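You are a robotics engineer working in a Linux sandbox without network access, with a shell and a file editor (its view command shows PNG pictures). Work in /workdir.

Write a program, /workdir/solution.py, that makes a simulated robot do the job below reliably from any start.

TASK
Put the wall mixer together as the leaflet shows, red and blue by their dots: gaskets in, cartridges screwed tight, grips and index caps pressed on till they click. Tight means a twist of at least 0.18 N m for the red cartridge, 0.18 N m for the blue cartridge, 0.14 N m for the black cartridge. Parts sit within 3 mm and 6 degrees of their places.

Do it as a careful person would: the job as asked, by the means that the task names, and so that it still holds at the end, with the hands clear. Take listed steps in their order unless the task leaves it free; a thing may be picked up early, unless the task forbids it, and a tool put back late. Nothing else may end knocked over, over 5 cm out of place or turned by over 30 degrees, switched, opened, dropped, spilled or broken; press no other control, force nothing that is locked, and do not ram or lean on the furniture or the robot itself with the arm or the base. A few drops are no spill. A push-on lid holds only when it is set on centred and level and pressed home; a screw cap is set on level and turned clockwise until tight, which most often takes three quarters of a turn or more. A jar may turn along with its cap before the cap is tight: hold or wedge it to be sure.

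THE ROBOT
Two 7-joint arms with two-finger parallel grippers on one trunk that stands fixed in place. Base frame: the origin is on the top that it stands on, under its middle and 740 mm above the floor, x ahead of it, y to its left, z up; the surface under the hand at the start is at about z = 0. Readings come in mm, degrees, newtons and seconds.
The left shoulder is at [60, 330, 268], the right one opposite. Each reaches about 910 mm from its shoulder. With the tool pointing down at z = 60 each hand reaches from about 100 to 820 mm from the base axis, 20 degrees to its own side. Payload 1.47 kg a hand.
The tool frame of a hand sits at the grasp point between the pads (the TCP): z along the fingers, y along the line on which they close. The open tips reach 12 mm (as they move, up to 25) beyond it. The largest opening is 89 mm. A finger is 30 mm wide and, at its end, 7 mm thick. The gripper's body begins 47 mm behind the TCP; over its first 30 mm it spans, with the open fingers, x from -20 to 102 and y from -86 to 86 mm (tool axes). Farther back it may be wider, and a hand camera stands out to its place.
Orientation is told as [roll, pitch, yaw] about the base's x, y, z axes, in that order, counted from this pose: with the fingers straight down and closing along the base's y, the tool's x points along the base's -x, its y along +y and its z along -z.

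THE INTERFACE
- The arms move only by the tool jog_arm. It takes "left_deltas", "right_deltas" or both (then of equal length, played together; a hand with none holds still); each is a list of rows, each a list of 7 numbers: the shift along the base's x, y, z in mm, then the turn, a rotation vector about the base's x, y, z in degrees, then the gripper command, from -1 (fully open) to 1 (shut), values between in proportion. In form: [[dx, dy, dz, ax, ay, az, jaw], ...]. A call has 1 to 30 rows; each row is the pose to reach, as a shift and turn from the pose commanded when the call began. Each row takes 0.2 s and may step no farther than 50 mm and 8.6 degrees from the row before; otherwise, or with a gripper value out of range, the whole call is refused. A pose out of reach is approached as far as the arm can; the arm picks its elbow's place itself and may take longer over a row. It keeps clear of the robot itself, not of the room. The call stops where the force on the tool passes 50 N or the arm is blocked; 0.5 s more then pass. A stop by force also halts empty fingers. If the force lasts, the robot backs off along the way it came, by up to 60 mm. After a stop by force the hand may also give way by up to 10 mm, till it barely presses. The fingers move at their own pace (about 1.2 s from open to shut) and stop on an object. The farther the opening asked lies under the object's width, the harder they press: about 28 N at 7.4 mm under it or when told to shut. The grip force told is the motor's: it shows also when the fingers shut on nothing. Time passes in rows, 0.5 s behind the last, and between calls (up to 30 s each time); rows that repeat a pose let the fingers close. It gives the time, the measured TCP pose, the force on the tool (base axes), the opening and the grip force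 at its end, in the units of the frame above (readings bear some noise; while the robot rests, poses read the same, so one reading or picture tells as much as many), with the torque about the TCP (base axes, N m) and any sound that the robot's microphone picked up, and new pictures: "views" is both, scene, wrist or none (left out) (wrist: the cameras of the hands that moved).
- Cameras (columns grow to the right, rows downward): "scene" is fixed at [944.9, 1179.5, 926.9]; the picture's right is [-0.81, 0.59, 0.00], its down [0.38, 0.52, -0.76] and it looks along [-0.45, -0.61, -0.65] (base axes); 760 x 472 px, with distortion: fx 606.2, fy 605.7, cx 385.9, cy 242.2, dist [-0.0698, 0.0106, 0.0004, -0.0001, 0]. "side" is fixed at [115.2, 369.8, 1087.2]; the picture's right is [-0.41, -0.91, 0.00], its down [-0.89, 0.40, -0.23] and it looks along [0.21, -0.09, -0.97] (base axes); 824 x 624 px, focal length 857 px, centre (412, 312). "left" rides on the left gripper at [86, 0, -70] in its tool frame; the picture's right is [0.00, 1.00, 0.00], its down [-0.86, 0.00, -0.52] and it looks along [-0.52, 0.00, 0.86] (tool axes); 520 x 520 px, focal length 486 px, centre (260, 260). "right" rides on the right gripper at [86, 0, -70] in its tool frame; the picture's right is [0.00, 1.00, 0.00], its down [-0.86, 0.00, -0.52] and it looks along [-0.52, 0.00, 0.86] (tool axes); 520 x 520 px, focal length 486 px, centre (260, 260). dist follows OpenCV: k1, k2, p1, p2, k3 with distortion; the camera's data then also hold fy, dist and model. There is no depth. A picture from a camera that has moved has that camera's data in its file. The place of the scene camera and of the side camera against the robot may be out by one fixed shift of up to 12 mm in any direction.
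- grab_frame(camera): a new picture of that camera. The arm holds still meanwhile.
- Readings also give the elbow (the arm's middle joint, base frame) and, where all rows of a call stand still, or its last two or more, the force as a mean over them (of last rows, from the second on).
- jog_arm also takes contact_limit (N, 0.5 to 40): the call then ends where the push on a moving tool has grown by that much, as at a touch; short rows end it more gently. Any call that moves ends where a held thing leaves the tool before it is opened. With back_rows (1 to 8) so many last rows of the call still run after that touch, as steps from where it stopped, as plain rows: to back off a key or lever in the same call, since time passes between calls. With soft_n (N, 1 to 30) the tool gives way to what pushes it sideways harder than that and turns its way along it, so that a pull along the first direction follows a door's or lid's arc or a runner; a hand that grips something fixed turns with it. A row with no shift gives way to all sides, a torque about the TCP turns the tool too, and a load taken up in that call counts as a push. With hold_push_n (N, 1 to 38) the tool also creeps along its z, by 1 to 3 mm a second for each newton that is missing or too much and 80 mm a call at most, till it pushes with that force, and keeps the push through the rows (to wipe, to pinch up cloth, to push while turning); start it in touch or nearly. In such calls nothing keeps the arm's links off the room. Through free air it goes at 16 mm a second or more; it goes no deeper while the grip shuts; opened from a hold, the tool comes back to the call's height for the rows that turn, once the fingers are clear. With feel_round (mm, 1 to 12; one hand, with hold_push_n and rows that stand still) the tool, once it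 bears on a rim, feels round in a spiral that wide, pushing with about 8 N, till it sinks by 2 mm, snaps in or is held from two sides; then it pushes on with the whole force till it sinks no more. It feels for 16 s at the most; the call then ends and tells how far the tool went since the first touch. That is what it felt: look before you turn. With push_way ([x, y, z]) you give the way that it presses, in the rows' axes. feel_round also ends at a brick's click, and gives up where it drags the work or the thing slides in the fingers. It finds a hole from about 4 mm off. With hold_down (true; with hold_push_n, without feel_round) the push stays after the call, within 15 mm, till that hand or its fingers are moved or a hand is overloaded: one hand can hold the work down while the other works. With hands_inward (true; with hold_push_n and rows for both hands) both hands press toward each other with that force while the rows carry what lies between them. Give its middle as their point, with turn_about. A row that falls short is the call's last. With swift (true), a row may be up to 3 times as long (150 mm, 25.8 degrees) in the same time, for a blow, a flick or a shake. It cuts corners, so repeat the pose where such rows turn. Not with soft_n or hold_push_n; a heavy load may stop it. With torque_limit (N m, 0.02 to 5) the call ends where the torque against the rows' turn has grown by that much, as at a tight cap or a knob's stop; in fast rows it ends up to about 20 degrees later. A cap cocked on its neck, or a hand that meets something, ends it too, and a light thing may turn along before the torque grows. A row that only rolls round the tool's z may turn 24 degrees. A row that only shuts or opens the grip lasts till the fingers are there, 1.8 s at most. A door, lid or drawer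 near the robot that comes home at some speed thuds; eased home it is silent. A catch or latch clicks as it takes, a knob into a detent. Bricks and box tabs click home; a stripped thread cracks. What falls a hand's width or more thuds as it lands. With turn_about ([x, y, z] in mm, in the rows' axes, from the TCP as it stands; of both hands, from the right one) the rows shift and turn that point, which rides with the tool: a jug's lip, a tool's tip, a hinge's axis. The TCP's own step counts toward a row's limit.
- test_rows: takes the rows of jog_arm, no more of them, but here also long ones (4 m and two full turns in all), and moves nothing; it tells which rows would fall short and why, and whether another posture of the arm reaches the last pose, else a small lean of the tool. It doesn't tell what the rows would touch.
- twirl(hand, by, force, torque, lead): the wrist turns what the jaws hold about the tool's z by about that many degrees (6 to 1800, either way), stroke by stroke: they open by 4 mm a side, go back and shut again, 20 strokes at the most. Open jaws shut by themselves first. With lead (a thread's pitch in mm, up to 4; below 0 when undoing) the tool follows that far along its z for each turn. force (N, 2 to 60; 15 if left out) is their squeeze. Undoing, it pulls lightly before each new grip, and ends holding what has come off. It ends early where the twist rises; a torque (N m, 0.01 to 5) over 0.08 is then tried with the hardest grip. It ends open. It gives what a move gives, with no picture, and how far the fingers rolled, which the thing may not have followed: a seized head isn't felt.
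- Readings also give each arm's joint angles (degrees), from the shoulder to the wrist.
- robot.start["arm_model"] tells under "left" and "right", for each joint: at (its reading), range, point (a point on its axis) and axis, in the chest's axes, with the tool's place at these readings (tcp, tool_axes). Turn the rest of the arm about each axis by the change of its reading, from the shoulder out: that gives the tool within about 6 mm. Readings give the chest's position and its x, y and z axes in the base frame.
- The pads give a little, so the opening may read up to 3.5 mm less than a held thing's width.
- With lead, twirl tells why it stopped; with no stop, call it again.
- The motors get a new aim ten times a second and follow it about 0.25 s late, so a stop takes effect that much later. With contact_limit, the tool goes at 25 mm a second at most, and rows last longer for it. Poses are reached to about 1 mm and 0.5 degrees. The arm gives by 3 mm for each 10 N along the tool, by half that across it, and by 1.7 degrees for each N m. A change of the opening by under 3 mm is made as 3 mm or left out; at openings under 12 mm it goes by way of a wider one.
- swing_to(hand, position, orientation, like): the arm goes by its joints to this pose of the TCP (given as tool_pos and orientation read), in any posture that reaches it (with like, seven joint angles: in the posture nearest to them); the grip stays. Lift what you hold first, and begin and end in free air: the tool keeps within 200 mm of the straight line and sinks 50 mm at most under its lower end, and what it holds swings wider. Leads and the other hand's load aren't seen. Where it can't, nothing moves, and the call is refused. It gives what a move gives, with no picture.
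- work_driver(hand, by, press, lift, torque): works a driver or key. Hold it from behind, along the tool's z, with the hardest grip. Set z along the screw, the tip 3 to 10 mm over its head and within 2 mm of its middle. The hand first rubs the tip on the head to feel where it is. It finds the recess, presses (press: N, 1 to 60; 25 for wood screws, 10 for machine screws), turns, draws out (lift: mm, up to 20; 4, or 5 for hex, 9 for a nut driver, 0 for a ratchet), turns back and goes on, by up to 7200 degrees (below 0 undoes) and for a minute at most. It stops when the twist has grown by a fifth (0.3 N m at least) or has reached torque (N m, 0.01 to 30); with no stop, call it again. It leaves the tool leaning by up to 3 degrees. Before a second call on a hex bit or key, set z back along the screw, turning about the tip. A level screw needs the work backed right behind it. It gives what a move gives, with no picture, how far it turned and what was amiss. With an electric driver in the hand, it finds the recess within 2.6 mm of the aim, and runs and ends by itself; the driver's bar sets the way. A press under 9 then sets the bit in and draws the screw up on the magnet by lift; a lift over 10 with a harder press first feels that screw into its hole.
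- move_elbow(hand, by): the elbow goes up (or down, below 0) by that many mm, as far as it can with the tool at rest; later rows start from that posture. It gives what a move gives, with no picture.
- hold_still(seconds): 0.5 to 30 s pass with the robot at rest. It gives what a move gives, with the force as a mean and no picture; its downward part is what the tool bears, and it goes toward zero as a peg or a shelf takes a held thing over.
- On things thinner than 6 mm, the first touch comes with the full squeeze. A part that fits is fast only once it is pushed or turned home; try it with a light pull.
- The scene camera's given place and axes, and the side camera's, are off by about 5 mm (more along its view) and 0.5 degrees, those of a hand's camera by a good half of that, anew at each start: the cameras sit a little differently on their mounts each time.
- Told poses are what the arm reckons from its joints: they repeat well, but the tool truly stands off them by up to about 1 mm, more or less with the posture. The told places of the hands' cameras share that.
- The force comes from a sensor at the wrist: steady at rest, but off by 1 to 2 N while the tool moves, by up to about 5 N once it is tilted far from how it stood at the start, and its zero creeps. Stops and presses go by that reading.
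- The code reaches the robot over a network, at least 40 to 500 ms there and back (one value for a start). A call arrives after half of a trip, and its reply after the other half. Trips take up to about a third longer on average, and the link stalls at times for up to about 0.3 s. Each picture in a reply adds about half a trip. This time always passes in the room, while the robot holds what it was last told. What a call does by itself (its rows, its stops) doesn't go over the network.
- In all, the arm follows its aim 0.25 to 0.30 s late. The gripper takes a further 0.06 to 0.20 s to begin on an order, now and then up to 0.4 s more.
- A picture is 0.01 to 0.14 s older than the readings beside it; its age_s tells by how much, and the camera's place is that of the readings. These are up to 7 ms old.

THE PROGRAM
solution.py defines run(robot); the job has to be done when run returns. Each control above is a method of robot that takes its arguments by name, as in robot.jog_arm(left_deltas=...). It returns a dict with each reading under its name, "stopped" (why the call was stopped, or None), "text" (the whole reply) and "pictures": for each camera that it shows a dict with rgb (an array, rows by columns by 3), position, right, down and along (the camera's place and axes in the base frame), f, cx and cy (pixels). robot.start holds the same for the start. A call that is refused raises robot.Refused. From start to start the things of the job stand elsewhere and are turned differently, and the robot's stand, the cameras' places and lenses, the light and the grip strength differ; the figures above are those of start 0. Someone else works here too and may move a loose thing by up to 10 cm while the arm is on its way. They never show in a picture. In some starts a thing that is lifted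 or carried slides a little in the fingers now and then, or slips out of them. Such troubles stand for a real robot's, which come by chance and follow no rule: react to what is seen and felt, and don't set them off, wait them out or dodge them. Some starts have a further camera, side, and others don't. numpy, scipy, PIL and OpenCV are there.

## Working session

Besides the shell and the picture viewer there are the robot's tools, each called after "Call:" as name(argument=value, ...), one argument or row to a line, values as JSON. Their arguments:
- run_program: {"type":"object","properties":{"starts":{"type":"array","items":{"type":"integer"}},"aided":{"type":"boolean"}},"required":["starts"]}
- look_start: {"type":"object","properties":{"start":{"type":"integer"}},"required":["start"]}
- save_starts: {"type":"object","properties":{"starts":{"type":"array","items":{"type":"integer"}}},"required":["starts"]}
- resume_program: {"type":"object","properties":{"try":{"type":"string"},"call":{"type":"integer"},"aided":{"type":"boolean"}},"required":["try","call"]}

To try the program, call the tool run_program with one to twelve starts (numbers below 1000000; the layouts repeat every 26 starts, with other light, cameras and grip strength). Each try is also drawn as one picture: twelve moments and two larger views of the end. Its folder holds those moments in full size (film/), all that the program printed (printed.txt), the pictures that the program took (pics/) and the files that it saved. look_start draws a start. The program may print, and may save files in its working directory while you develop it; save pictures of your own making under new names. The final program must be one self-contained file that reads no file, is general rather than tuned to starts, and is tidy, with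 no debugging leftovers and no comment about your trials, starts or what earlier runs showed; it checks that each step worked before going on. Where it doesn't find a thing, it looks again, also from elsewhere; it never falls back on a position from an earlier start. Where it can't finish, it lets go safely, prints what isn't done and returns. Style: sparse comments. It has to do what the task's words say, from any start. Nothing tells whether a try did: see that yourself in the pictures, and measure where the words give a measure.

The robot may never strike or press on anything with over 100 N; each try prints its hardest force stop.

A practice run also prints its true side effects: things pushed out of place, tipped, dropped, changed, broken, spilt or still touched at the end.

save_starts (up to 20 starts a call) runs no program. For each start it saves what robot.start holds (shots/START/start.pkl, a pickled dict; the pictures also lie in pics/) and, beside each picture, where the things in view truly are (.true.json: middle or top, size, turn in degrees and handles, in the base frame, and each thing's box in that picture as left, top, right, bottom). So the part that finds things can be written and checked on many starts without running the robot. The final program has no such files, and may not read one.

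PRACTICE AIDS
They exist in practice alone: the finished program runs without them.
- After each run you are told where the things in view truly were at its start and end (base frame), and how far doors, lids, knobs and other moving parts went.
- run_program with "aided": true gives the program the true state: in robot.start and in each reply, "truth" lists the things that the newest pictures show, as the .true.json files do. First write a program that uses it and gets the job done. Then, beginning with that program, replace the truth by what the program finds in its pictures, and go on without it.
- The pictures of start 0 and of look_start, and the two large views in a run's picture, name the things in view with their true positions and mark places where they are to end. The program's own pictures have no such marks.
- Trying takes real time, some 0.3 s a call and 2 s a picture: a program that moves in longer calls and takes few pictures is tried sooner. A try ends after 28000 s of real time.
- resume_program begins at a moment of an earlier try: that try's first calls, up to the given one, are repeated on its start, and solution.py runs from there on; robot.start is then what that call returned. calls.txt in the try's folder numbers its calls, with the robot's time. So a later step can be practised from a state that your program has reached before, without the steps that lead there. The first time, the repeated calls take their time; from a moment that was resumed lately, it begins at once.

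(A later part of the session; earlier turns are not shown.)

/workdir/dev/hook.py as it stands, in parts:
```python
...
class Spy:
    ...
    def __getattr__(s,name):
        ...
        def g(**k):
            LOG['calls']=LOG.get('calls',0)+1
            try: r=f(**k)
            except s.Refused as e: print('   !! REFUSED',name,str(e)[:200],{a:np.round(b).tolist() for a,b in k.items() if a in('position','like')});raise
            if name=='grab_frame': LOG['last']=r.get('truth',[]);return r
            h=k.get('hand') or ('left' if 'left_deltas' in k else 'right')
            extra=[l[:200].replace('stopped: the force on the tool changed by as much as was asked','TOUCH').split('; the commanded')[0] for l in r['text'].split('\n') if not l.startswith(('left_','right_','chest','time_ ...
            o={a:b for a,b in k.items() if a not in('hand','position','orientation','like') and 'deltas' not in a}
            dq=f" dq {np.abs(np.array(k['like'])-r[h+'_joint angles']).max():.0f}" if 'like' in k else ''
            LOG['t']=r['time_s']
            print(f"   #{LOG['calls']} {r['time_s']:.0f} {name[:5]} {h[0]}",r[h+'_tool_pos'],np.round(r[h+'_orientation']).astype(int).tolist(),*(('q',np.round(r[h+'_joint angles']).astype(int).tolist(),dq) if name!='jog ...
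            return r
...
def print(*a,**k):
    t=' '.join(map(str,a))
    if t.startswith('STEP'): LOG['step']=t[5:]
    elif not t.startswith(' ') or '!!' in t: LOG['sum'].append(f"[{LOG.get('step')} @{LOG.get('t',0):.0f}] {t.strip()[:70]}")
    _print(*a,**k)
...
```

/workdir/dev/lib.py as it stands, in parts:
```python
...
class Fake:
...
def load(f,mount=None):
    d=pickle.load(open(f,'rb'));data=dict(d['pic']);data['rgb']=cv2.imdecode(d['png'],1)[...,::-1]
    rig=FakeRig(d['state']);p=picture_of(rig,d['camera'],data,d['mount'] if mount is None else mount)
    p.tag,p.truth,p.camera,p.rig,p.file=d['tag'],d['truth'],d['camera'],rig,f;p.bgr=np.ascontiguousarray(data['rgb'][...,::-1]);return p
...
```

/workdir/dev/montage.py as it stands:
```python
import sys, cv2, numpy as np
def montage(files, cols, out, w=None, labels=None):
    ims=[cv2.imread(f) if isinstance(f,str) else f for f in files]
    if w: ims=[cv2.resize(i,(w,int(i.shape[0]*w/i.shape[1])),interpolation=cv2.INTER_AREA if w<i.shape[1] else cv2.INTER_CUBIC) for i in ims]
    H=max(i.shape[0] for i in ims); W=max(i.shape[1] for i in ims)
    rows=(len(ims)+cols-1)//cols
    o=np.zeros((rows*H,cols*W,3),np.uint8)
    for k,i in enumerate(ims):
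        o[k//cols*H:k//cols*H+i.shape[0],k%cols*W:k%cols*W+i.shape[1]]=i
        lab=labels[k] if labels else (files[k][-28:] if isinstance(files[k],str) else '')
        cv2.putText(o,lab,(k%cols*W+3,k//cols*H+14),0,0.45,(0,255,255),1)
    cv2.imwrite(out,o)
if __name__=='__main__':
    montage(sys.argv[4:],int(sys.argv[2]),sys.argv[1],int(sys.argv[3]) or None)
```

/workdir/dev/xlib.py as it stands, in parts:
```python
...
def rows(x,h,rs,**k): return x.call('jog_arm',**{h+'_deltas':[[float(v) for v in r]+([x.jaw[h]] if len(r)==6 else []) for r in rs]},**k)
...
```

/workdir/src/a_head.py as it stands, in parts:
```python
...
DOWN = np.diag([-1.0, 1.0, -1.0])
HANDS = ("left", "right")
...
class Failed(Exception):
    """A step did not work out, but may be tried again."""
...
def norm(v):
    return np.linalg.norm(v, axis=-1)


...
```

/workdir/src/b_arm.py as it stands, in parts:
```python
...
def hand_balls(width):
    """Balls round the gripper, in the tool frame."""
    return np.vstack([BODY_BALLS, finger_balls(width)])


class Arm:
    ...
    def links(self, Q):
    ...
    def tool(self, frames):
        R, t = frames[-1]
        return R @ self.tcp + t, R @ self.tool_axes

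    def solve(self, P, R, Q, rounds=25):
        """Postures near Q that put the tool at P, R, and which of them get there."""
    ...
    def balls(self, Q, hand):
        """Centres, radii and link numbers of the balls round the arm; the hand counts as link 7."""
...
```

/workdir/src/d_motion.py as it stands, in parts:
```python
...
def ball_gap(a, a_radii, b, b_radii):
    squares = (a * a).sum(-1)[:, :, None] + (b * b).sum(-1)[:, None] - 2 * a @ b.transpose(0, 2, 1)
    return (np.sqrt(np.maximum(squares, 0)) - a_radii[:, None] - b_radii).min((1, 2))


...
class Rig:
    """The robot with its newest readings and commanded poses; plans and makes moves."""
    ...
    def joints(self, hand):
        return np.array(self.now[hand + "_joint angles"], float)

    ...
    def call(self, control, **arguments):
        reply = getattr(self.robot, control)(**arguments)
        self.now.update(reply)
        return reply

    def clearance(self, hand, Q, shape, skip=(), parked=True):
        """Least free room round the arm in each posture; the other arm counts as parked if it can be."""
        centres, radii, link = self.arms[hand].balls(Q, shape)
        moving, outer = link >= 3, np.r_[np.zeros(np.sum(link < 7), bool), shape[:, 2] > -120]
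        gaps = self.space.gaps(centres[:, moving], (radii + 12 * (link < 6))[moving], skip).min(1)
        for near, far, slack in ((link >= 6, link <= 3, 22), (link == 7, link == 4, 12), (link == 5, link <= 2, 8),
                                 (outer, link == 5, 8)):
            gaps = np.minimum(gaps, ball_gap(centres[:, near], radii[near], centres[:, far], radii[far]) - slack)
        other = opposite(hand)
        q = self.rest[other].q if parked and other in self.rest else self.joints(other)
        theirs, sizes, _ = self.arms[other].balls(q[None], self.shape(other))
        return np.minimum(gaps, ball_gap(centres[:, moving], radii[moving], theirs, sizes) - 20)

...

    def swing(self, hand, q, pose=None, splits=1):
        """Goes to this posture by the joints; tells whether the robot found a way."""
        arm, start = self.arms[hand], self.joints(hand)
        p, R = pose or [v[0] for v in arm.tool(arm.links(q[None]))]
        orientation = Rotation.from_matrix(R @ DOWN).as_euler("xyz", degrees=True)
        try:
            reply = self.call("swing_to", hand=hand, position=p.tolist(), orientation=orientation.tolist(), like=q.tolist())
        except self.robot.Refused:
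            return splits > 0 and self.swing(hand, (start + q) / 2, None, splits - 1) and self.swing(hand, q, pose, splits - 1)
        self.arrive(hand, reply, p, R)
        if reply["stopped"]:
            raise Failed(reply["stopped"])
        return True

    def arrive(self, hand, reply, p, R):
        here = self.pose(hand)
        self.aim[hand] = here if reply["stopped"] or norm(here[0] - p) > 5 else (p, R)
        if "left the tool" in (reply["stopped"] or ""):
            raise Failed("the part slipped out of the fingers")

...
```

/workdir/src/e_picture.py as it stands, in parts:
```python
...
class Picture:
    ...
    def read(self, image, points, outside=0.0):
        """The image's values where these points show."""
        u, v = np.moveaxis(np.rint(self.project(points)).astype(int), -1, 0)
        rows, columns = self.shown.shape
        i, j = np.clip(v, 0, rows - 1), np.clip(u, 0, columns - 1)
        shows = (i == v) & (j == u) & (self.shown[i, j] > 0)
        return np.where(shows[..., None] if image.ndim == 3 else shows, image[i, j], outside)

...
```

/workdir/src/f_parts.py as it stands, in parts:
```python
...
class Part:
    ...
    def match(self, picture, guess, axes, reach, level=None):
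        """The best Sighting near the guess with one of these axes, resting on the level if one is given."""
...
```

```bash
cd /workdir; grep -v "^   #" runs/022_start0/printed.txt | cut -c1-230 | grep -v "sweep\|calibrate" | head -150
```

```text
   pic 0 explore 
   pic 1 explore 
   seen [('gasket', [407, 498, 20], 'new'), ('gasket', [354, 452, 20], 'new'), ('blue cap', [665, 550, 5], 'new'), ('red cap', [599, 659, 5], 'new'), ('sleeve', [233, -25, 16], 'new'), ('sleeve', [261, 297, 16], 'new'), ('black di
STEP gasket red 0
   pic 16 fetch 
   seen [('gasket', [354, 452, 20], 0.7), ('gasket', [407, 497, 20], 0.8), ('black cartridge', [416, 433, 32], 0.6)]
   pic 17 check_hold true fibre gasket off [-0.7  0.1 -0.2] tilt 0
   HOLD 0.83 0.98 [ 0.2 -0.  20.8] [ 0. -0. -0.] [-0.69  0.17  0.39] -1.2
   pic 18 check_hold true fibre gasket off [-0.2  0.   0.2] tilt 0
   HOLD 0.55 0.97 [ 0.2 -0.  20.8] [-0.7 -1.  -0.7] [-1.09 -0.44  0.13] -1.4
   FOOT 97.4
   pic 19 install 
STEP gasket blue 0
   pic 20 fetch 
   seen [('gasket', [353, 452, 20], 0.5), ('black cartridge', [415, 433, 32], 0.5)]
   pic 21 check_hold true fibre gasket off [ 0.2  0.1 60.3] tilt 0
   HOLD 0.07 0.00 [ 0.1 -0.  20.4] [ 7.4 -4.4  7.4] [-0. -0.  0.] -0.0
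FAILED the gasket stayed behind
STEP gasket blue 1
   pic 22 fetch 
   seen [('gasket', [353, 451, 20], 0.5), ('black cartridge', [415, 433, 32], 0.1)]
   pic 23 check_hold true fibre gasket off [-0.3 -0.5 -0. ] tilt 0
   HOLD 0.84 0.99 [-0.  -0.  20.7] [-0. -0.  0.] [-0.25 -0.03 -0.  ] -1.2
   pic 24 check_hold true fibre gasket off [-0.8 -0.1 -0.6] tilt 0
   HOLD 0.14 0.91 [-0.  -0.  20.7] [-1.4  0.9 -1.4] [-1.24  0.36  0.27] -1.4
FAILED the gasket stayed behind
STEP gasket blue 2
   pic 25 fetch 
   seen [('black cartridge', [415, 432, 32], 0.2)]
   pic 26 seek 
   seen [('red cartridge', [512, 385, 14], 0.8, -0.19), ('black cartridge', [416, 432, 32], 0.9)]
   pic 27 seek 
   seen [('sleeve', [261, 297, 16], 0.6), ('black cartridge', [415, 432, 32], 0.8)]
   pic 28 seek 
   seen [('sleeve', [261, 297, 16], 0.8), ('red cartridge', [512, 384, 14], 0.3, -0.16), ('black cartridge', [416, 432, 32], 0.6)]
   pic 29 seek 
   seen [('red cartridge', [511, 385, 14], 1.1, -0.2), ('sleeve', [261, 298, 16], 0.8), ('black cartridge', [416, 433, 32], 0.7)]
   seen [('blue cap', [665, 550, 5], 0.4), ('sleeve', [234, -25, 16], 0.2), ('blue cartridge', [712, 387, 14], 0.3, -0.22), ('red cap', [599, 659, 5], 0.3), ('red cartridge', [512, 385, 14], 1.0, -0.18), ('sleeve', [110, 13, 16], 
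   seen [('grip', [55, 177, 15], 0.9, np.float64(30.8)), ('red cap', [599, 660, 5], 0.5), ('blue cap', [664, 550, 5], 0.6), ('sleeve', [109, 13, 16], 0.8), ('sleeve', [234, -24, 16], 0.4)]
   seen [('red cap', [599, 659, 5], 0.9), ('sleeve', [234, -25, 16], 0.5), ('grip', [55, 177, 15], 0.6, np.float64(32.9))]
LOST the gasket is nowhere to be seen
STEP cartridge red 0
   pic 49 fetch 
   seen [('red cartridge', [511, 385, 14], 1.5, -0.11), ('black cartridge', [416, 432, 32], 0.8)]
   pic 50 check_hold true red cartridge off [ 0.5 -0.2  0.8] tilt 100
   HOLD 0.73 0.92 [ 4.  -0.  13.1] [0.7 0.1 0.7] [-0.76  0.07  1.83] -4.9
   pic 51 fetch 
   seen [('red cartridge', [320, 615, 14], 0.6, -0.2)]
   pic 52 check_hold true red cartridge off [-1.5  0.6 -0.2] tilt 100
   HOLD 0.45 0.78 [-10.   -0.   12.9] [-0.  1. -0.] [-1.59  0.52  0.83] -1.8
   !! REFUSED swing_to it found no way there; nothing moved {'position': [334.0, 622.0, 168.0], 'like': [-39.0, 28.0, -2.0, 92.0, -8.0, 105.0, -11.0]}
   pic 53 fetch 
   seen [('red cartridge', [322, 615, 26], 2.4)]
   pic 54 check_hold true red cartridge off [-0.8 -0.1 -0.4] tilt 1
   HOLD 0.64 0.76 [-0.3 -0.  15.8] [0.7 1.  0.7] [-1.22  0.55  1.54] 0.8
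   pic 55 check_hold true red cartridge off [-0.8  0.4 -0.5] tilt 1
   HOLD 0.45 0.69 [-0.3 -0.  15.8] [ 0.7 -0.2  0.7] [-1.52  0.42  1.45] 1.0
   FOOT 91.2
   pic 56 install 
STEP cartridge black 0
   pic 57 fetch 
   seen [('black cartridge', [416, 432, 32], 0.4)]
   pic 58 check_hold true black cartridge off [-0.9 -0.1 -0.4] tilt 0
   HOLD 0.29 0.82 [-0.5  0.  17. ] [-0.  0.  0.] [-1.25  0.07  1.25] 0.7
   pic 59 check_hold true black cartridge off [-0.8  0.1  0.4] tilt 0
   HOLD 0.27 0.81 [-0.5  0.  17. ] [-0.3  0.9 -0.3] [-1.7 -0.1  1.6] 0.6
   FOOT 90.5
   pic 60 install 
STEP cartridge blue 0
   pic 61 fetch 
   seen [('blue cartridge', [712, 390, 14], 3.0, -0.12)]
   pic 62 check_hold true blue cartridge off [-2.   0.1  2.2] tilt 100
   HOLD 0.41 0.76 [ 3.5 -0.  18.7] [-0.  1. -0.] [-2.02  0.58  2.53] -1.5
   pic 63 fetch 
   seen [('blue cartridge', [318, 614, 26], 3.5)]
   pic 64 check_hold true blue cartridge off [-0.3 -0.6 -0.2] tilt 0
   HOLD 0.75 0.86 [ 0.5  0.  16.7] [0.6 0.6 0.6] [-0.4   0.13  1.1 ] 0.3
   pic 65 check_hold true blue cartridge off [ 0.4 -0.4  0.5] tilt 1
   HOLD 0.56 0.87 [ 0.5  0.  16.7] [0.7 0.  0.7] [-0.17  0.38  1.34] 0.4
   FOOT 91.8
   pic 66 install 
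STEP sleeve red 0
   pic 67 fetch 
   seen [('grip', [273, 61, 15], 1.4, np.float64(-68.0)), ('sleeve', [233, -24, 16], 1.6)]
   pic 68 check_hold true chrome sleeve off [0.7 0.  0.1] tilt 0
   HOLD 0.25 0.77 [ 0.3  0.  17.7] [ 0.6 -0.6  0.6] [ 0.09 -0.23  0.64] -0.3
   pic 69 check_hold true chrome sleeve off [ 0.3 -0.6  0.1] tilt 0
   HOLD 0.07 0.46 [ 0.3  0.  17.7] [7.1 3.5 7.1] [-0.27 -0.02  0.23] -0.3
   FOOT 88.0
   pic 70 install 
STEP sleeve black 0
   pic 71 fetch 
   seen [('sleeve', [261, 297, 16], 0.8)]
   pic 72 check_hold true chrome sleeve off [0.3 0.2 0.1] tilt 0
   HOLD 0.10 0.58 [-10.5   0.   17.3] [-0.6  0.4 -0.7] [0.12 0.61 0.12] 0.5
   !! REFUSED swing_to it found no way there; nothing moved {'position': [399.0, 250.0, 206.0], 'like': [13.0, -22.0, 0.0, 143.0, 0.0, 60.0, 28.0]}
   !! REFUSED swing_to it found no way there; nothing moved {'position': [556.0, 239.0, 330.0], 'like': [42.0, -23.0, -24.0, 142.0, 80.0, 1.0, 25.0]}
   !! REFUSED swing_to it found no way there; nothing moved {'position': [398.0, 253.0, 206.0], 'like': [13.0, -22.0, 0.0, 143.0, 0.0, 60.0, 43.0]}
   !! REFUSED swing_to it found no way there; nothing moved {'position': [556.0, 240.0, 330.0], 'like': [41.0, -23.0, -24.0, 142.0, 80.0, 1.0, 32.0]}
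   !! REFUSED swing_to it found no way there; nothing moved {'position': [397.0, 255.0, 206.0], 'like': [12.0, -23.0, 0.0, 143.0, 0.0, 60.0, 57.0]}
   !! REFUSED swing_to it found no way there; nothing moved {'position': [555.0, 242.0, 330.0], 'like': [41.0, -24.0, -24.0, 142.0, 80.0, 1.0, 40.0]}
   !! REFUSED swing_to it found no way there; nothing moved {'position': [395.0, 257.0, 206.0], 'like': [12.0, -23.0, 0.0, 144.0, 0.0, 60.0, 72.0]}
   !! REFUSED swing_to it found no way there; nothing moved {'position': [554.0, 243.0, 330.0], 'like': [41.0, -24.0, -24.0, 142.0, 80.0, 1.0, 47.0]}
   !! REFUSED swing_to it found no way there; nothing moved {'position': [392.0, 258.0, 206.0], 'like': [12.0, -24.0, 0.0, 144.0, 0.0, 60.0, 87.0]}
   !! REFUSED swing_to it found no way there; nothing moved {'position': [553.0, 243.0, 330.0], 'like': [41.0, -24.0, -24.0, 142.0, 80.0, 1.0, 54.0]}
   !! REFUSED swing_to it found no way there; nothing moved {'position': [382.0, 240.0, 206.0], 'like': [16.0, -25.0, -0.0, 145.0, -0.0, 60.0, -119.0]}
   !! REFUSED swing_to it found no way there; nothing moved {'position': [547.0, 228.0, 329.0], 'like': [43.0, -25.0, -24.0, 143.0, 80.0, 1.0, -49.0]}
FAILED no way to the seat
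STEP sleeve black 1
   pic 73 fetch 
   seen []
   !! REFUSED swing_to it found no way there; nothing moved {'position': [230.0, 272.0, 284.0], 'like': [4.0, -53.0, -0.0, 148.0, 10.0, 96.0, -136.0]}
   pic 74 seek 
   seen []
   pic 75 seek 
   seen []
   pic 76 seek 
   seen []
   pic 77 seek 
   seen []
   seen [('blue cap', [665, 550, 5], 0.7), ('red cap', [599, 659, 5], 0.5), ('sleeve', [109, 13, 16], 0.7), ('grip', [55, 178, 15], 0.7, np.float64(32.9)), ('grip', [274, 59, 15], 1.4, np.float64(-94.1))]
   seen [('grip', [55, 177, 15], 0.4, np.float64(47.8)), ('blue cap', [665, 551, 5], 0.5), ('red cap', [599, 660, 5], 0.7), ('sleeve', [109, 13, 16], 0.7)]
   seen [('red cap', [599, 659, 5], 0.8), ('grip', [55, 177, 15], 0.5, np.float64(50.2))]
LOST the sleeve is nowhere to be seen
STEP sleeve blue 0
   pic 97 fetch 
   seen [('sleeve', [109, 13, 16], 0.4)]
   pic 98 check_hold true chrome sleeve off [-0.6  0.3  0.5] tilt 0
   HOLD 0.17 0.80 [-11.   -0.   17.3] [ 0.5 -0.5  0.6] [-0.05  0.    0.69] 0.7
   pic 99 check_hold true chrome sleeve off [-0.   0.1 -0.2] tilt 0
   HOLD 0.06 0.65 [-11.   -0.   17.3] [6.5 0.7 7.6] [-0.22 -0.04  0.62] -0.4
   FOOT 88.1
   pic 100 install 
STEP grip red 0
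   pic 101 fetch 
   seen [('grip', [55, 178, 15], 0.9, np.float64(63.6))]
   pic 102 check_hold true red banded grip off [0.6 0.2 0.2] tilt 0
   HOLD 0.56 0.71 [ 0.1  0.  14.3] [-0.  0.  0.] [ 1.43  0.65 -1.49] 0.9
   !! REFUSED swing_to it found no way there; nothing moved {'position': [444.0, 303.0, 202.0], 'like': [4.0, -14.0, -0.0, 136.0, 0.0, 58.0, 4.0]}
   !! REFUSED swing_to it found no way there; nothing moved {'position': [402.0, -45.0, 326.0], 'like': [76.0, -21.0, -20.0, 141.0, 80.0, -0.0, 41.0]}
   !! REFUSED swing_to it found no way there; nothing moved {'position': [444.0, 303.0, 202.0], 'like': [4.0, -14.0, 0.0, 136.0, 0.0, 58.0, 19.0]}
   !! REFUSED swing_to it found no way there; nothing moved {'position': [403.0, -45.0, 326.0], 'like': [76.0, -21.0, -20.0, 141.0, 80.0, -0.0, 48.0]}
   !! REFUSED swing_to it found no way there; nothing moved {'position': [444.0, 303.0, 202.0], 'like': [4.0, -14.0, 0.0, 136.0, 0.0, 58.0, 139.0]}
   !! REFUSED swing_to it found no way there; nothing moved {'position': [403.0, -44.0, 326.0], 'like': [75.0, -21.0, -20.0, 141.0, 80.0, -0.0, 108.0]}
   !! REFUSED swing_to it found no way there; nothing moved {'position': [444.0, 303.0, 202.0], 'like': [4.0, -14.0, 0.0, 136.0, 0.0, 58.0, 34.0]}
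   !! REFUSED swing_to it found no way there; nothing moved {'position': [403.0, -45.0, 326.0], 'like': [76.0, -21.0, -20.0, 141.0, 80.0, -0.0, 56.0]}
   !! REFUSED swing_to it found no way there; nothing moved {'position': [444.0, 303.0, 202.0], 'like': [4.0, -14.0, 0.0, 136.0, 0.0, 58.0, 124.0]}
   !! REFUSED swing_to it found no way there; nothing moved {'position': [403.0, -44.0, 326.0], 'like': [75.0, -21.0, -20.0, 141.0, 80.0, -0.0, 101.0]}
   !! REFUSED swing_to it found no way there; nothing moved {'position': [444.0, 303.0, 202.0], 'like': [4.0, -14.0, 0.0, 136.0, 0.0, 58.0, 49.0]}
   !! REFUSED swing_to it found no way there; nothing moved {'position': [403.0, -44.0, 326.0], 'like': [75.0, -21.0, -20.0, 141.0, 80.0, -0.0, 63.0]}
```

View /workdir/runs/022_start0/film.png

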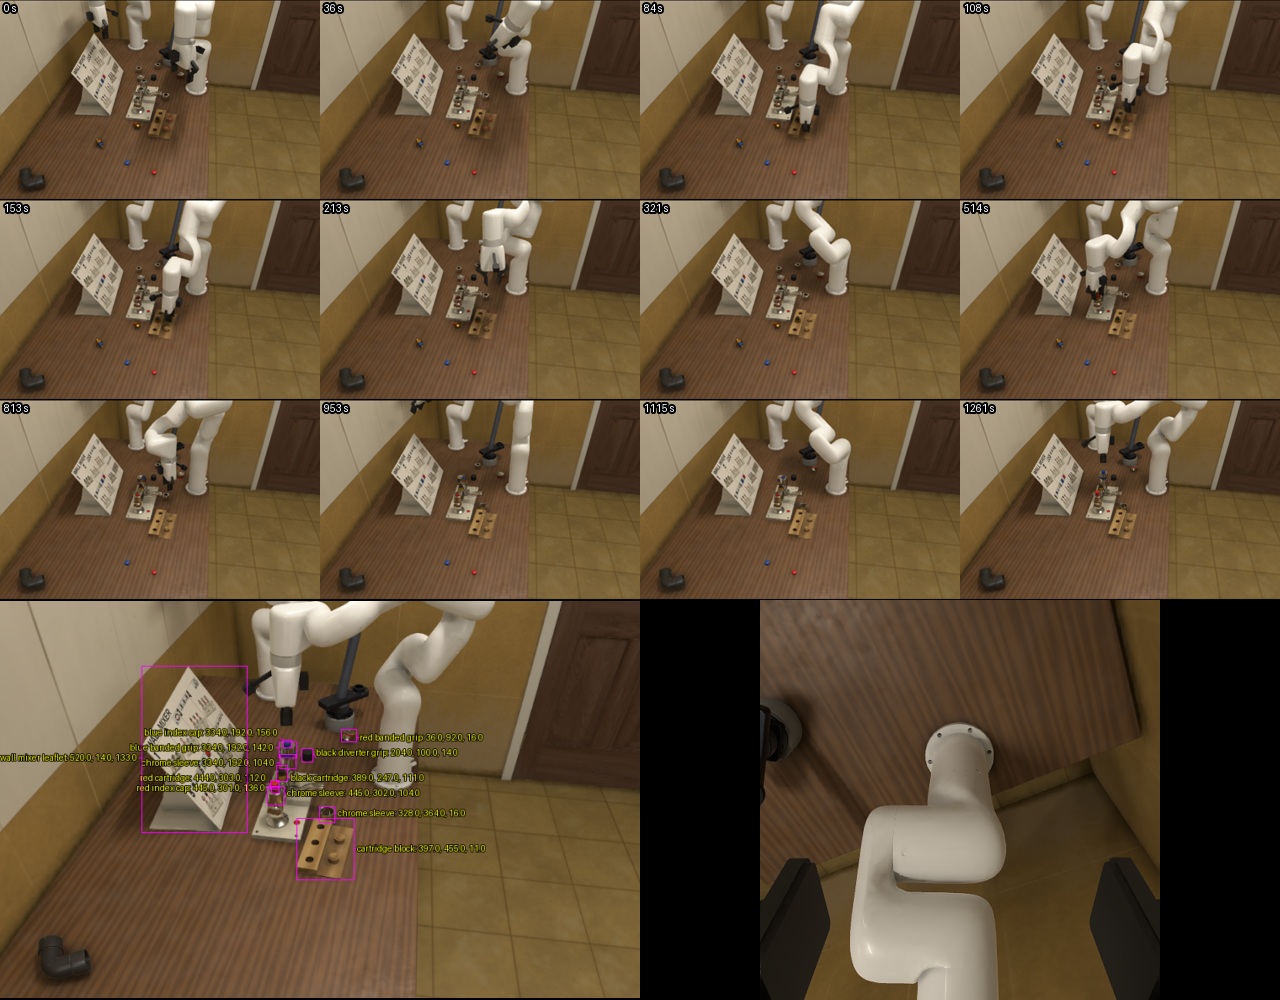

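```bash
cd /workdir && cat > dev/swings.py <<'EOF'
from lib import *
import re,ast
rig=Rig(Fake(0));rows=[]
for d in sys.argv[1:]:
  last={};pose={}
  for l in open(d+'/printed.txt'):
    m=re.match(r'\s+#?\d* ?\d+ (swing|jog_a|twirl) ([lr]) (\[.*?\]) (\[.*?\])(?: q (\[.*?\]))?.* w ([\d.]+) ([\d.]+)',l)
    r=re.search(r"REFUSED swing_to (.*)\{'position': (\[.*?\]), 'like': (\[.*?\])",l)
    if m:
        h='left' if m[2]=='l' else 'right';arm=rig.arms[h];force=float(m[7])
        if m[5]: q=np.array(eval(m[5]),float)
        elif h in last: q=arm.solve(np.array([eval(m[3])]),(Rotation.from_euler('xyz',eval(m[4]),degrees=True).as_matrix()@DOWN)[None],last[h][None])[0][0]
        else: continue
        ok=True
    elif r: q=np.array(eval(r[3]));ok=False;h=min(HANDS,key=lambda h:norm(rig.arms[h].tool(rig.arms[h].links(q[None]))[0][0]-eval(r[2])));arm=rig.arms[h]
    else: continue
    if h in last and (r or m[1]=='swing'):
        Q=np.linspace(last[h],q,40);p,R=arm.tool(arm.links(Q));w=p[-1]-p[0];t=np.clip((p-p[0])@w/max(w@w,1),0,1)
        dev=norm(p-p[0]-t[:,None]*w).max();dev2=norm(p-np.linspace(p[0],p[-1],40)).max();sink=min(p[0,2],p[-1,2])-p[:,2].min()
        c,rad,link=arm.balls(Q,hand_balls(60));g=ball_gap(c[:,link>=6],rad[link>=6],c[:,link<=3],rad[link<=3])
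        tilt=np.degrees(np.arccos(-R[:,2,2]))
        rows.append((ok,dev,dev2,sink,g.min(),g[0],g[-1],tilt[0],tilt.max(),tilt[-1],force,np.abs(q-last[h]).max()))
    if ok: last[h]=q
A=np.array(rows);np.set_printoptions(precision=0)
print('ok dev dev2 sink gap g0 g1 t0 tmax t1 grip dq',len(A))
print('refused');print(np.unique((A[A[:,0]==0]/2).round()*2,axis=0)[:40])
K=A[A[:,0]==1]
for name,key in(('dev',-K[:,1]),('sink',-K[:,3]),('gap',K[:,4]),('tilt held',-(K[:,8]-np.maximum(K[:,7],K[:,9]))*(K[:,10]>3)),('tilt change held',-abs(K[:,7]-K[:,9])*(K[:,10]>3))): print(name);print(K[np.argsort(key)[:3]])
EOF
./py dev/swings.py runs/022_start0 runs/020_start*; grep -v "^   #" runs/022_start0/printed.txt | cut -c1-200 | grep -v "sweep\|calibrate\|REFUSED\|seek\|seen" | tail -42
```

```text
ok dev dev2 sink gap g0 g1 t0 tmax t1 grip dq 582
refused
[[  0.   2.   2.   0.  22.  22.  28.   0.   0.   0.   0.  10.]
 [  0.   2.   2.   0.  26.  26.  34.   0.   0.   0.   0.  10.]
 [  0.   6.   6.   0.  20.  24.  28.   0.   0.   0.   0.  20.]
 [  0.   6.   6.   0.  26.  32.  34.   0.   0.   0.   0.  20.]
 [  0.  22.  22.   0.  20.  56.  28.   2.   2.   0.   0.  42.]
 [  0.  22.  22.   0.  26.  60.  34.   0.   0.   0.   0.  42.]
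 [  0.  60.  76.   2.  84.  84. 240.   0.  60.  60.  28.  80.]
 [  0.  62.  76.   2.  84.  84. 240.   0.  60.  60.  28.  80.]
 [  0.  76.  84.   2.  68.  68. 236.   0.  60.  60.  28.  80.]
 [  0.  78.  84.   2.  68.  68. 236.   0.  60.  60.  28.  80.]
 [  0.  80.  86.   2.  68.  68. 232.   0.  60.  60.  28.  80.]
 [  0. 126. 198. 110. 218. 218. 260.  50.  52.  46.  28. 128.]
 [  0. 202. 254.   2.  68.  68. 224.   0.  nan  nan  28. 160.]
 [  0. 204. 254.   2.  68.  68. 204.   0.  nan  nan  28. 160.]
 [  0. 204. 256.   2.  68.  68. 232.   0.  60.   0.  28. 160.]
 [  0. 206. 254.   2.  68.  68. 210.   0.  nan  nan  28. 160.]
 [  0. 206. 256.   2.  68.  68. 208.   0.  60.   0.  28. 160.]
 [  0. 322. 324.   2.  70.  70.  84.   0.  76.  14.   0. 156.]
 [  0. 328. 330.   2.  84.  84. 256.   0.  nan  nan  28. 160.]
 [  0. 328. 330.   2.  84.  84. 256.   0.  nan  nan  28. 160.]
 [  0. 328. 330.   2.  84.  84. 256.   0.  nan  nan  28. 160.]
 [  0. 328. 330.   2.  84.  84. 256.   0.  nan  nan  28. 160.]
 [  0. 328. 330.   2.  84.  84. 256.   0.  nan  nan  28. 160.]
 [  0. 328. 330.   2.  84.  84. 256.   0.  nan  nan  28. 160.]]
dev
[[  1. 433. 454.   0.  51. 260.  51.  45.  45.  14.   0. 114.]
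 [  1. 432. 454.   0.  51. 260.  51.  44.  44.  14.   0. 114.]
 [  1. 430. 451.   0.  51. 260.  51.  45.  45.  16.   0. 113.]]
sink
[[  1.  79.  79.  71. 198. 239. 198.   1.  31.  31.   0.  98.]
 [  1.  58.  58.  26. 217. 260. 217.  35.  68.  68.  28.  86.]
 [  1.  45.  60.  22. 261. 261. 261.  48.  52.  47.  28.  63.]]
gap
[[ 1.  1.  1.  0. 21. 25. 21.  0.  1.  1.  0. 10.]
 [ 1.  6.  6.  0. 25. 56. 25.  1.  1.  0.  0. 22.]
 [ 1.  1.  1.  0. 25. 31. 25.  0.  1.  1.  0. 10.]]
tilt held
[[  1.  45.  60.  22. 261. 261. 261.  48.  52.  47.  28.  63.]
 [  1.  15.  15.   0. 260. 261. 260.  31.  31.  31.   0.  52.]
 [  1.  10.  11.   0. 260. 260. 260.  14.  14.   1.   0.  23.]]
tilt change held
[[  1.  58.  58.  26. 217. 260. 217.  35.  68.  68.  28.  86.]
 [  1.  45.  60.  22. 261. 261. 261.  48.  52.  47.  28.  63.]
 [  1.  33.  42.   0. 218. 218. 261.  50.  50.  48.  28.  65.]]
   pic 101 fetch 
   pic 102 check_hold true red banded grip off [0.6 0.2 0.2] tilt 0
   HOLD 0.56 0.71 [ 0.1  0.  14.3] [-0.  0.  0.] [ 1.43  0.65 -1.49] 0.9
FAILED no way to the seat
STEP grip red 1
   pic 103 fetch 
STEP diverter grip black 0
LOST no hand can get at the black diverter grip
STEP grip blue 0
   pic 125 fetch 
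   pic 126 check_hold true blue banded grip off [ 0.2  0.3 -0.7] tilt 0
   HOLD 0.49 0.73 [-3.6  0.  14.7] [-0.  0. -0.] [ 1.2   0.24 -1.7 ] 0.9
   pic 127 check_hold true blue banded grip off [0.3 0.6 0.1] tilt 0
   HOLD 0.27 0.67 [-3.6  0.  14.7] [ 0.  0. -0.] [ 0.64  0.16 -0.87] -0.0
   FOOT 136.2
   FOOT 127.4
   TOP 157.7
   TOP 156.6
   pic 128 install 
STEP cap red 0
   pic 129 fetch 
   pic 130 check_hold true red index cap off [-0.4 -0.2 -0.5] tilt 0
   HOLD 0.66 0.92 [-0.5  0.  21.9] [-0.1  1.4 -0.1] [-0.66  0.04  0.1 ] 0.7
   pic 131 check_hold true red index cap off [-0.8  0.4 -1. ] tilt 0
   HOLD 0.77 0.83 [-0.5  0.  21.9] [-1.1  1.6 -1.1] [-2.34  0.36  1.41] -2.8
   FOOT 147.5
   FOOT 130.5
   TOP 147.8
   TOP 140.9
   pic 132 install 
STEP cap blue 0
   pic 133 fetch 
   pic 134 check_hold true blue index cap off [ 0.3 -0.3  0. ] tilt 0
   HOLD 0.84 0.78 [-0.2  0.  22.4] [-0.2 -1.4 -0.1] [ 0.07 -0.38 -0.34] 1.3
   pic 135 check_hold true blue index cap off [ 0.1 -0.6  0.1] tilt 0
   HOLD 0.51 0.97 [-0.2  0.  22.4] [ 0.1 -1.4  0.1] [ 0.11 -0.16  0.15] -1.0
   FOOT 154.9
   FOOT 151.4
   TOP 162.5
   TOP 160.4
   pic 136 install 
                                                                                                                                                                                                        /workdir/dev/swings.py:21: RuntimeWarning: invalid value encountered in arccos
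  tilt=np.degrees(np.arccos(-R[:,2,2]))
```

```bash
cd /workdir && awk '/STEP gasket red 0/,/STEP gasket blue 2/' runs/022_start0/printed.txt | cut -c1-150 | grep -v "w 3[56]\.[0-9] 0" | head -48;  awk '/STEP grip blue 0/,/STEP cap red 0/' runs/022_start0/printed.txt | cut -c1-330 | tail -16; awk '/STEP cap blue 0/,/SUMM/' runs/022_start0/printed.txt | cut -c1-330 | tail -15 | head -12
cat > dev/pics.py <<'EOF'
from lib import *
fs=[]
for a in sys.argv[3:]:
    d,ns=a.split(':');d=glob.glob('runs/*'+d)[0];fs+=[f'{d}/x_{int(n):03d}.pkl' for n in ns.split(',')]
D=[pickle.load(open(f,'rb')) for f in fs]
montage([cv2.imdecode(x['png'],1) for x in D],int(sys.argv[1]),'/workdir/tmp/m.png',int(sys.argv[2]),[f[5:-4]+' '+str(x['tag']) for f,x in zip(fs,D)])
EOF
./py dev/pics.py 5 330 022_start0:17,24,19,54,55,56,68,69,70,98,126,127,128,134,136
```

```text
STEP gasket red 0
   #35 71 swing l [407.0, 497.7, 110.4] [0, 0, 135] q [-25, -5, -1, 144, 0, 41, -71]  dq 1 F [-0.1, -0.4, -0.4] w 88.9 0.0  
   #36 73 jog_a l [407.2, 497.3, 110.6] [0, 0, 135] F [-0.2, -0.3, -0.6] w 44.9 0.1  
   pic 16 fetch 
   seen [('gasket', [354, 452, 20], 0.7), ('gasket', [407, 497, 20], 0.8), ('black cartridge', [416, 433, 32], 0.6)]
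   #38 75 jog_a l [406.1, 497.1, 78.6] [0, 0, 135] F [-0.7, -0.5, -0.4] w 44.9 0.1  
   #39 78 jog_a l [406.0, 496.2, 40.1] [0, 0, 135] F [-0.3, -0.5, -0.5] w 44.9 0.0 {'contact_limit': 5} 
   #40 80 jog_a l [405.9, 496.4, 40.1] [0, 0, 135] F [-0.1, -0.4, -0.4] w 32.0 0.1  
   #42 83 jog_a l [405.9, 496.4, 40.0] [0, 0, 135] F [-0.1, -0.6, -0.4] w 32.0 0.0  
   #44 85 jog_a l [405.8, 496.6, 40.9] [0, 0, 135] F [-0.4, -0.3, -0.4] w 32.0 2.5  
   #46 88 jog_a l [405.8, 496.5, 40.8] [0, 0, 135] F [-0.4, -0.4, -0.4] w 32.0 0.7  
   #47 90 jog_a l [406.5, 496.8, 56.4] [0, 0, 135] F [-0.3, -0.1, -0.5] w 32.0 0.7  
   #48 92 jog_a l [406.4, 496.7, 100.6] [0, 0, 135] F [0.1, -0.3, -0.4] w 32.0 0.7  
   pic 17 check_hold true fibre gasket off [-0.7  0.1 -0.2] tilt 0
   HOLD 0.83 0.98 [ 0.2 -0.  20.8] [ 0. -0. -0.] [-0.69  0.17  0.39] -1.2
   #50 95 swing l [444.0, 304.0, 156.0] [0, 0, 90] q [4, -11, 0, 141, 0, 50, -86]  dq 0 F [0.1, -0.3, -0.8] w 32.0 0.0  
   pic 18 check_hold true fibre gasket off [-0.2  0.   0.2] tilt 0
   HOLD 0.55 0.97 [ 0.2 -0.  20.8] [-0.7 -1.  -0.7] [-1.09 -0.44  0.13] -1.4
   #52 98 jog_a l [444.5, 302.4, 127.7] [0, 0, 90] F [-0.1, -0.1, -0.2] w 32.0 0.5  
   #53 102 jog_a l [445.0, 302.8, 120.2] [0, 0, 90] F [0.0, -0.1, -0.2] w 32.0 0.9 {'contact_limit': 3} ['stopped in row 15 (left hand): the force on 
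   FOOT 97.4
   #54 103 jog_a l [444.9, 302.8, 120.2] [0, 0, 90] F [0.2, 0.0, -0.9] w 46.0 0.1  
   #55 105 jog_a l [444.1, 302.9, 190.7] [0, 0, 90] F [0.6, -0.3, -0.8] w 46.0 0.1  
   pic 19 install 
STEP gasket blue 0
   #57 108 swing l [354.1, 451.5, 110.5] [0, 0, 120] q [-21, -18, -2, 157, 0, 42, -82]  dq 2 F [-0.2, -0.1, -0.4] w 46.0 0.1  
   #58 109 jog_a l [354.3, 451.6, 110.5] [0, 0, 120] F [-0.2, -0.1, -0.4] w 46.0 0.1  
   pic 20 fetch 
   seen [('gasket', [353, 452, 20], 0.5), ('black cartridge', [415, 433, 32], 0.5)]
   #60 111 jog_a l [352.9, 451.1, 78.7] [0, 0, 120] F [0.0, 0.1, -0.5] w 46.0 0.0  
   #61 114 jog_a l [353.1, 451.6, 40.3] [0, 0, 120] F [-0.1, -0.3, -0.9] w 46.0 0.1 {'contact_limit': 5} 
   #62 115 jog_a l [353.1, 451.6, 40.4] [0, 0, 120] F [0.1, -0.1, -0.6] w 32.0 0.0  
   #64 118 jog_a l [353.1, 451.6, 40.4] [0, 0, 120] F [0.0, -0.2, -0.5] w 31.6 1.0  
   #65 120 jog_a l [353.0, 451.2, 56.9] [0, 0, 120] F [-0.3, -0.3, -0.4] w 30.8 0.0  
   #66 121 jog_a l [353.0, 451.5, 100.7] [0, 0, 120] F [-0.1, -0.4, -0.7] w 30.8 0.0  
   pic 21 check_hold true fibre gasket off [ 0.2  0.1 60.3] tilt 0
   HOLD 0.07 0.00 [ 0.1 -0.  20.4] [ 7.4 -4.4  7.4] [-0. -0.  0.] -0.0
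FAILED the gasket stayed behind
   #68 124 jog_a l [353.2, 451.6, 100.7] [0, 0, 120] F [-0.1, -0.4, -0.5] w 41.0 0.1  
   #69 125 jog_a l [353.5, 451.1, 140.9] [0, 0, 120] F [-0.4, -0.2, -0.8] w 41.0 0.0  
STEP gasket blue 1
   #70 126 swing l [353.5, 451.8, 110.1] [0, 0, 120] q [-20, -18, -3, 157, -1, 42, -82]  dq 3 F [0.3, -0.2, -0.9] w 41.0 0.0  
   #71 128 jog_a l [353.5, 451.7, 110.3] [0, 0, 120] F [0.3, -0.2, -0.7] w 44.1 0.1  
   pic 22 fetch 
   seen [('gasket', [353, 451, 20], 0.5), ('black cartridge', [415, 433, 32], 0.1)]
   #73 130 jog_a l [352.6, 451.2, 78.8] [0, 0, 120] F [-0.5, -0.4, -0.5] w 44.1 0.1  
   #74 133 jog_a l [352.8, 451.4, 40.5] [0, 0, 120] F [0.3, -0.3, -0.8] w 44.1 0.1 {'contact_limit': 5} 
   #75 135 jog_a l [352.8, 451.4, 40.6] [0, 0, 120] F [0.3, -0.3, -0.8] w 32.0 0.0  
   HOLD 0.27 0.67 [-3.6  0.  14.7] [ 0.  0. -0.] [ 0.64  0.16 -0.87] -0.0
   #470 1145 jog_a l [337.6, 191.1, 173.8] [0, 0, 150] F [-0.4, -1.1, -0.6] w 44.1 25.6  
   #471 1147 jog_a l [338.2, 190.7, 165.9] [0, 0, 150] F [-1.0, -1.6, -0.1] w 44.1 25.7 {'contact_limit': 3} ['stopped in row 7 (left hand): the force on the tool changed by as much as was asked']
   FOOT 136.2
   #472 1150 jog_a l [337.1, 190.5, 157.1] [0, 0, 150] F [-0.8, -1.1, 1.0] w 44.1 25.4 {'hold_push_n': 16, 'feel_round': 3} ['the left tool went since the first touch: [-1.0, 0.0, -8.9]', 'stopped in row 4 (left hand): it sank and bears again, or is held from two sides']
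   FOOT 127.4
   #473 1152 jog_a l [337.2, 190.5, 157.0] [0, 0, 150] F [-0.4, -1.4, -0.2] w 58.1 0.0  
   #474 1154 jog_a l [337.5, 190.3, 200.2] [0, 0, 150] F [-0.6, -1.5, -0.9] w 58.1 0.1  
   #475 1155 jog_a l [337.4, 190.4, 200.5] [0, 0, 150] F [-0.4, -1.6, -0.6] w 0.0 21.2  
   #476 1159 jog_a l [335.6, 191.7, 181.9] [0, 0, 150] F [-0.3, -1.3, 0.0] w 0.0 21.8 {'contact_limit': 3} ['stopped in row 14 (left hand): the force on the tool changed by as much as was asked']
   TOP 157.7
   #477 1163 jog_a l [337.1, 190.9, 180.8] [0, 0, 150] F [-14.8, 4.9, 36.8] w 0.0 22.1 {'hold_push_n': 38} ['heard: snap']
   TOP 156.6
   #478 1164 jog_a l [334.6, 191.9, 232.3] [0, 1, 150] F [-0.3, -1.6, -0.5] w 0.0 21.1  
   pic 128 install 
STEP cap red 0
   #513 1239 jog_a l [334.6, 192.3, 182.5] [0, 0, 150] F [-0.3, -1.4, -0.2] w 20.7 24.5 {'contact_limit': 3} ['stopped in row 8 (left hand): the force on the tool changed by as much as was asked']
   FOOT 154.9
   #514 1247 jog_a l [333.1, 192.2, 179.0] [-1, 2, 150] F [-0.4, -1.6, 0.6] w 20.3 24.4 {'hold_push_n': 16, 'feel_round': 3} ['the left tool went since the first touch: [-1.8, 0.1, -3.5]', 'stopped in row 4 (left hand): it sank and bears again, or is held from two sides']
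   FOOT 151.4
   #515 1249 jog_a l [333.2, 192.3, 178.9] [-1, 2, 150] F [-0.2, -1.8, -0.2] w 33.5 0.0  
   #516 1250 jog_a l [332.9, 192.4, 199.2] [-1, 2, 150] F [-0.3, -1.5, -0.7] w 33.5 0.0  
   #517 1252 jog_a l [333.0, 192.3, 199.1] [-1, 2, 150] F [-0.5, -1.5, -0.6] w 0.0 22.9  
   #518 1255 jog_a l [333.5, 192.0, 186.7] [-1, 2, 150] F [-0.3, -1.3, 0.4] w 0.0 21.8 {'contact_limit': 3} ['stopped in row 11 (left hand): the force on the tool changed by as much as was asked']
   TOP 162.5
   #519 1258 jog_a l [333.9, 191.7, 184.6] [-1, 2, 150] F [-19.2, 5.6, 36.6] w 0.0 21.7 {'hold_push_n': 38} ['heard: snap']
   TOP 160.4
   #520 1260 jog_a l [331.6, 192.2, 237.4] [-1, 2, 150] F [-0.5, -1.3, -0.2] w 0.0 22.7  
```

View /workdir/tmp/m.png

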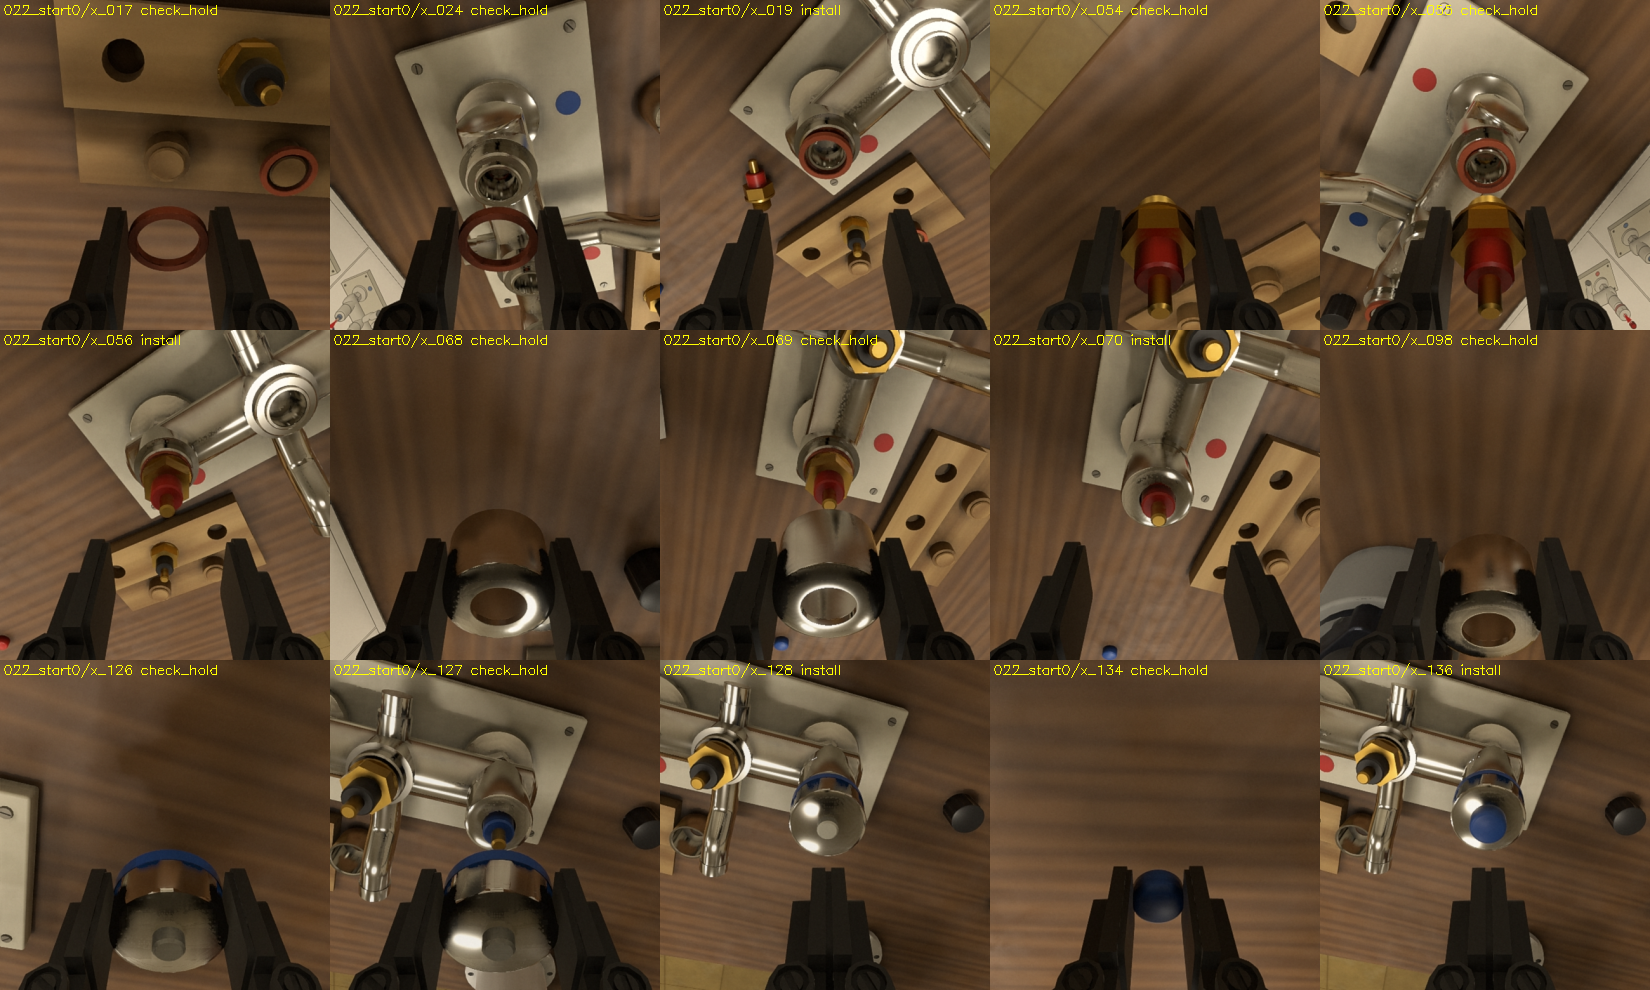

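```bash
cd /workdir && python3 - <<'EOF'
s=open('/workdir/src/d_motion.py').read()
a=s.index('    def swing(');b=s.index('    def arrive(')
s=s[:a]+'''    def swing(self, hand, q, pose=None, splits=3):
        """Goes to this posture, in legs short enough for the joints to move evenly; tells whether it got there."""
        arm = self.arms[hand]
        Q = np.linspace(self.joints(hand), q, 21)
        P, axes = arm.tool(arm.links(Q))
        p, R = pose or (P[-1], axes[-1])
        bow, sag = norm(P - np.linspace(P[0], p, len(P))).max(), min(P[0, 2], p[2]) - P[:, 2].min()
        if not splits or (bow < 170 and sag < 35):
            orientation = Rotation.from_matrix(R @ DOWN).as_euler("xyz", degrees=True).tolist()
            try:
                reply = self.call("swing_to", hand=hand, position=p.tolist(), orientation=orientation, like=q.tolist())
            except self.robot.Refused:
                if not splits or np.abs(q - Q[0]).max() < 25:
                    return False
            else:
                self.arrive(hand, reply, p, R)
                if reply["stopped"]:
                    raise Failed(reply["stopped"])
                return True
        return self.swing(hand, Q[10], None, splits - 1) and self.swing(hand, q, pose, splits - 1)

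'''+s[b:]
s=s.replace("((link >= 6, link <= 3, 22),","((link >= 6, link <= 3, 28),")
open('/workdir/src/d_motion.py','w').write(s)
EOF
grep -B3 "pic 72 " runs/022_start0/printed.txt | cut -c1-170; grep -B7 "pic 72 " runs/022_start0/printed.txt | grep swing; sed -n 1,3p runs/022_start0/calls.txt | cut -c1-200; wc -l runs/022_start0/calls.txt
cat > dev/e14.py <<'EOF'
def run(robot):
    robot=Spy(robot);print(list(robot.start))
    if 'arm_model' not in robot.start: robot.start=dict(robot.start,arm_model=ARM)
    rig=Rig(robot);rig.opening['left']=30;print(rig.joints('left'))
    q0=rig.joints('left')
    print(rig.swing('left',np.array([13.0, -22.0, 0.0, 133.0, 0.0, 70.0, 28.0])))
    print(rig.swing('left',q0))
EOF
python3 -c "
import pickle;d=pickle.load(open('shots/0/start.pkl','rb'));open('dev/arm.py','w').write('ARM='+repr(d['arm_model'])+'\n')"; ./build dev/hook.py dev/arm.py dev/e14.py
```

```text
   #291 820 jog_a l [250.5, 299.9, 32.8] [0, 0, -15] F [-1.2, -1.1, 0.7] w 41.0 27.3  
   #292 821 jog_a l [249.7, 300.2, 49.0] [0, 0, -15] F [-0.6, -1.6, -1.3] w 41.0 28.1  
   #293 823 jog_a l [250.1, 300.5, 93.4] [0, 0, -15] F [-0.3, -1.0, -1.4] w 41.0 27.3  
   pic 72 check_hold true chrome sleeve off [0.3 0.2 0.1] tilt 0
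1 1.6 s jog_arm
2 2.9 s jog_arm
3 7.0 s swing_to
495 runs/022_start0/calls.txt
1454 solution.py
```

```bash
cd /workdir && grep " 82[0-9]\.[0-9] s" runs/022_start0/calls.txt; sed -i "s/            except s.Refused as e: print/            except s.Refused as e: LOG['calls']-=1;print/" dev/hook.py
```

```text
291 821.4 s jog_arm
292 823.0 s jog_arm
293 823.4 s grab_frame
294 825.4 s swing_to
```

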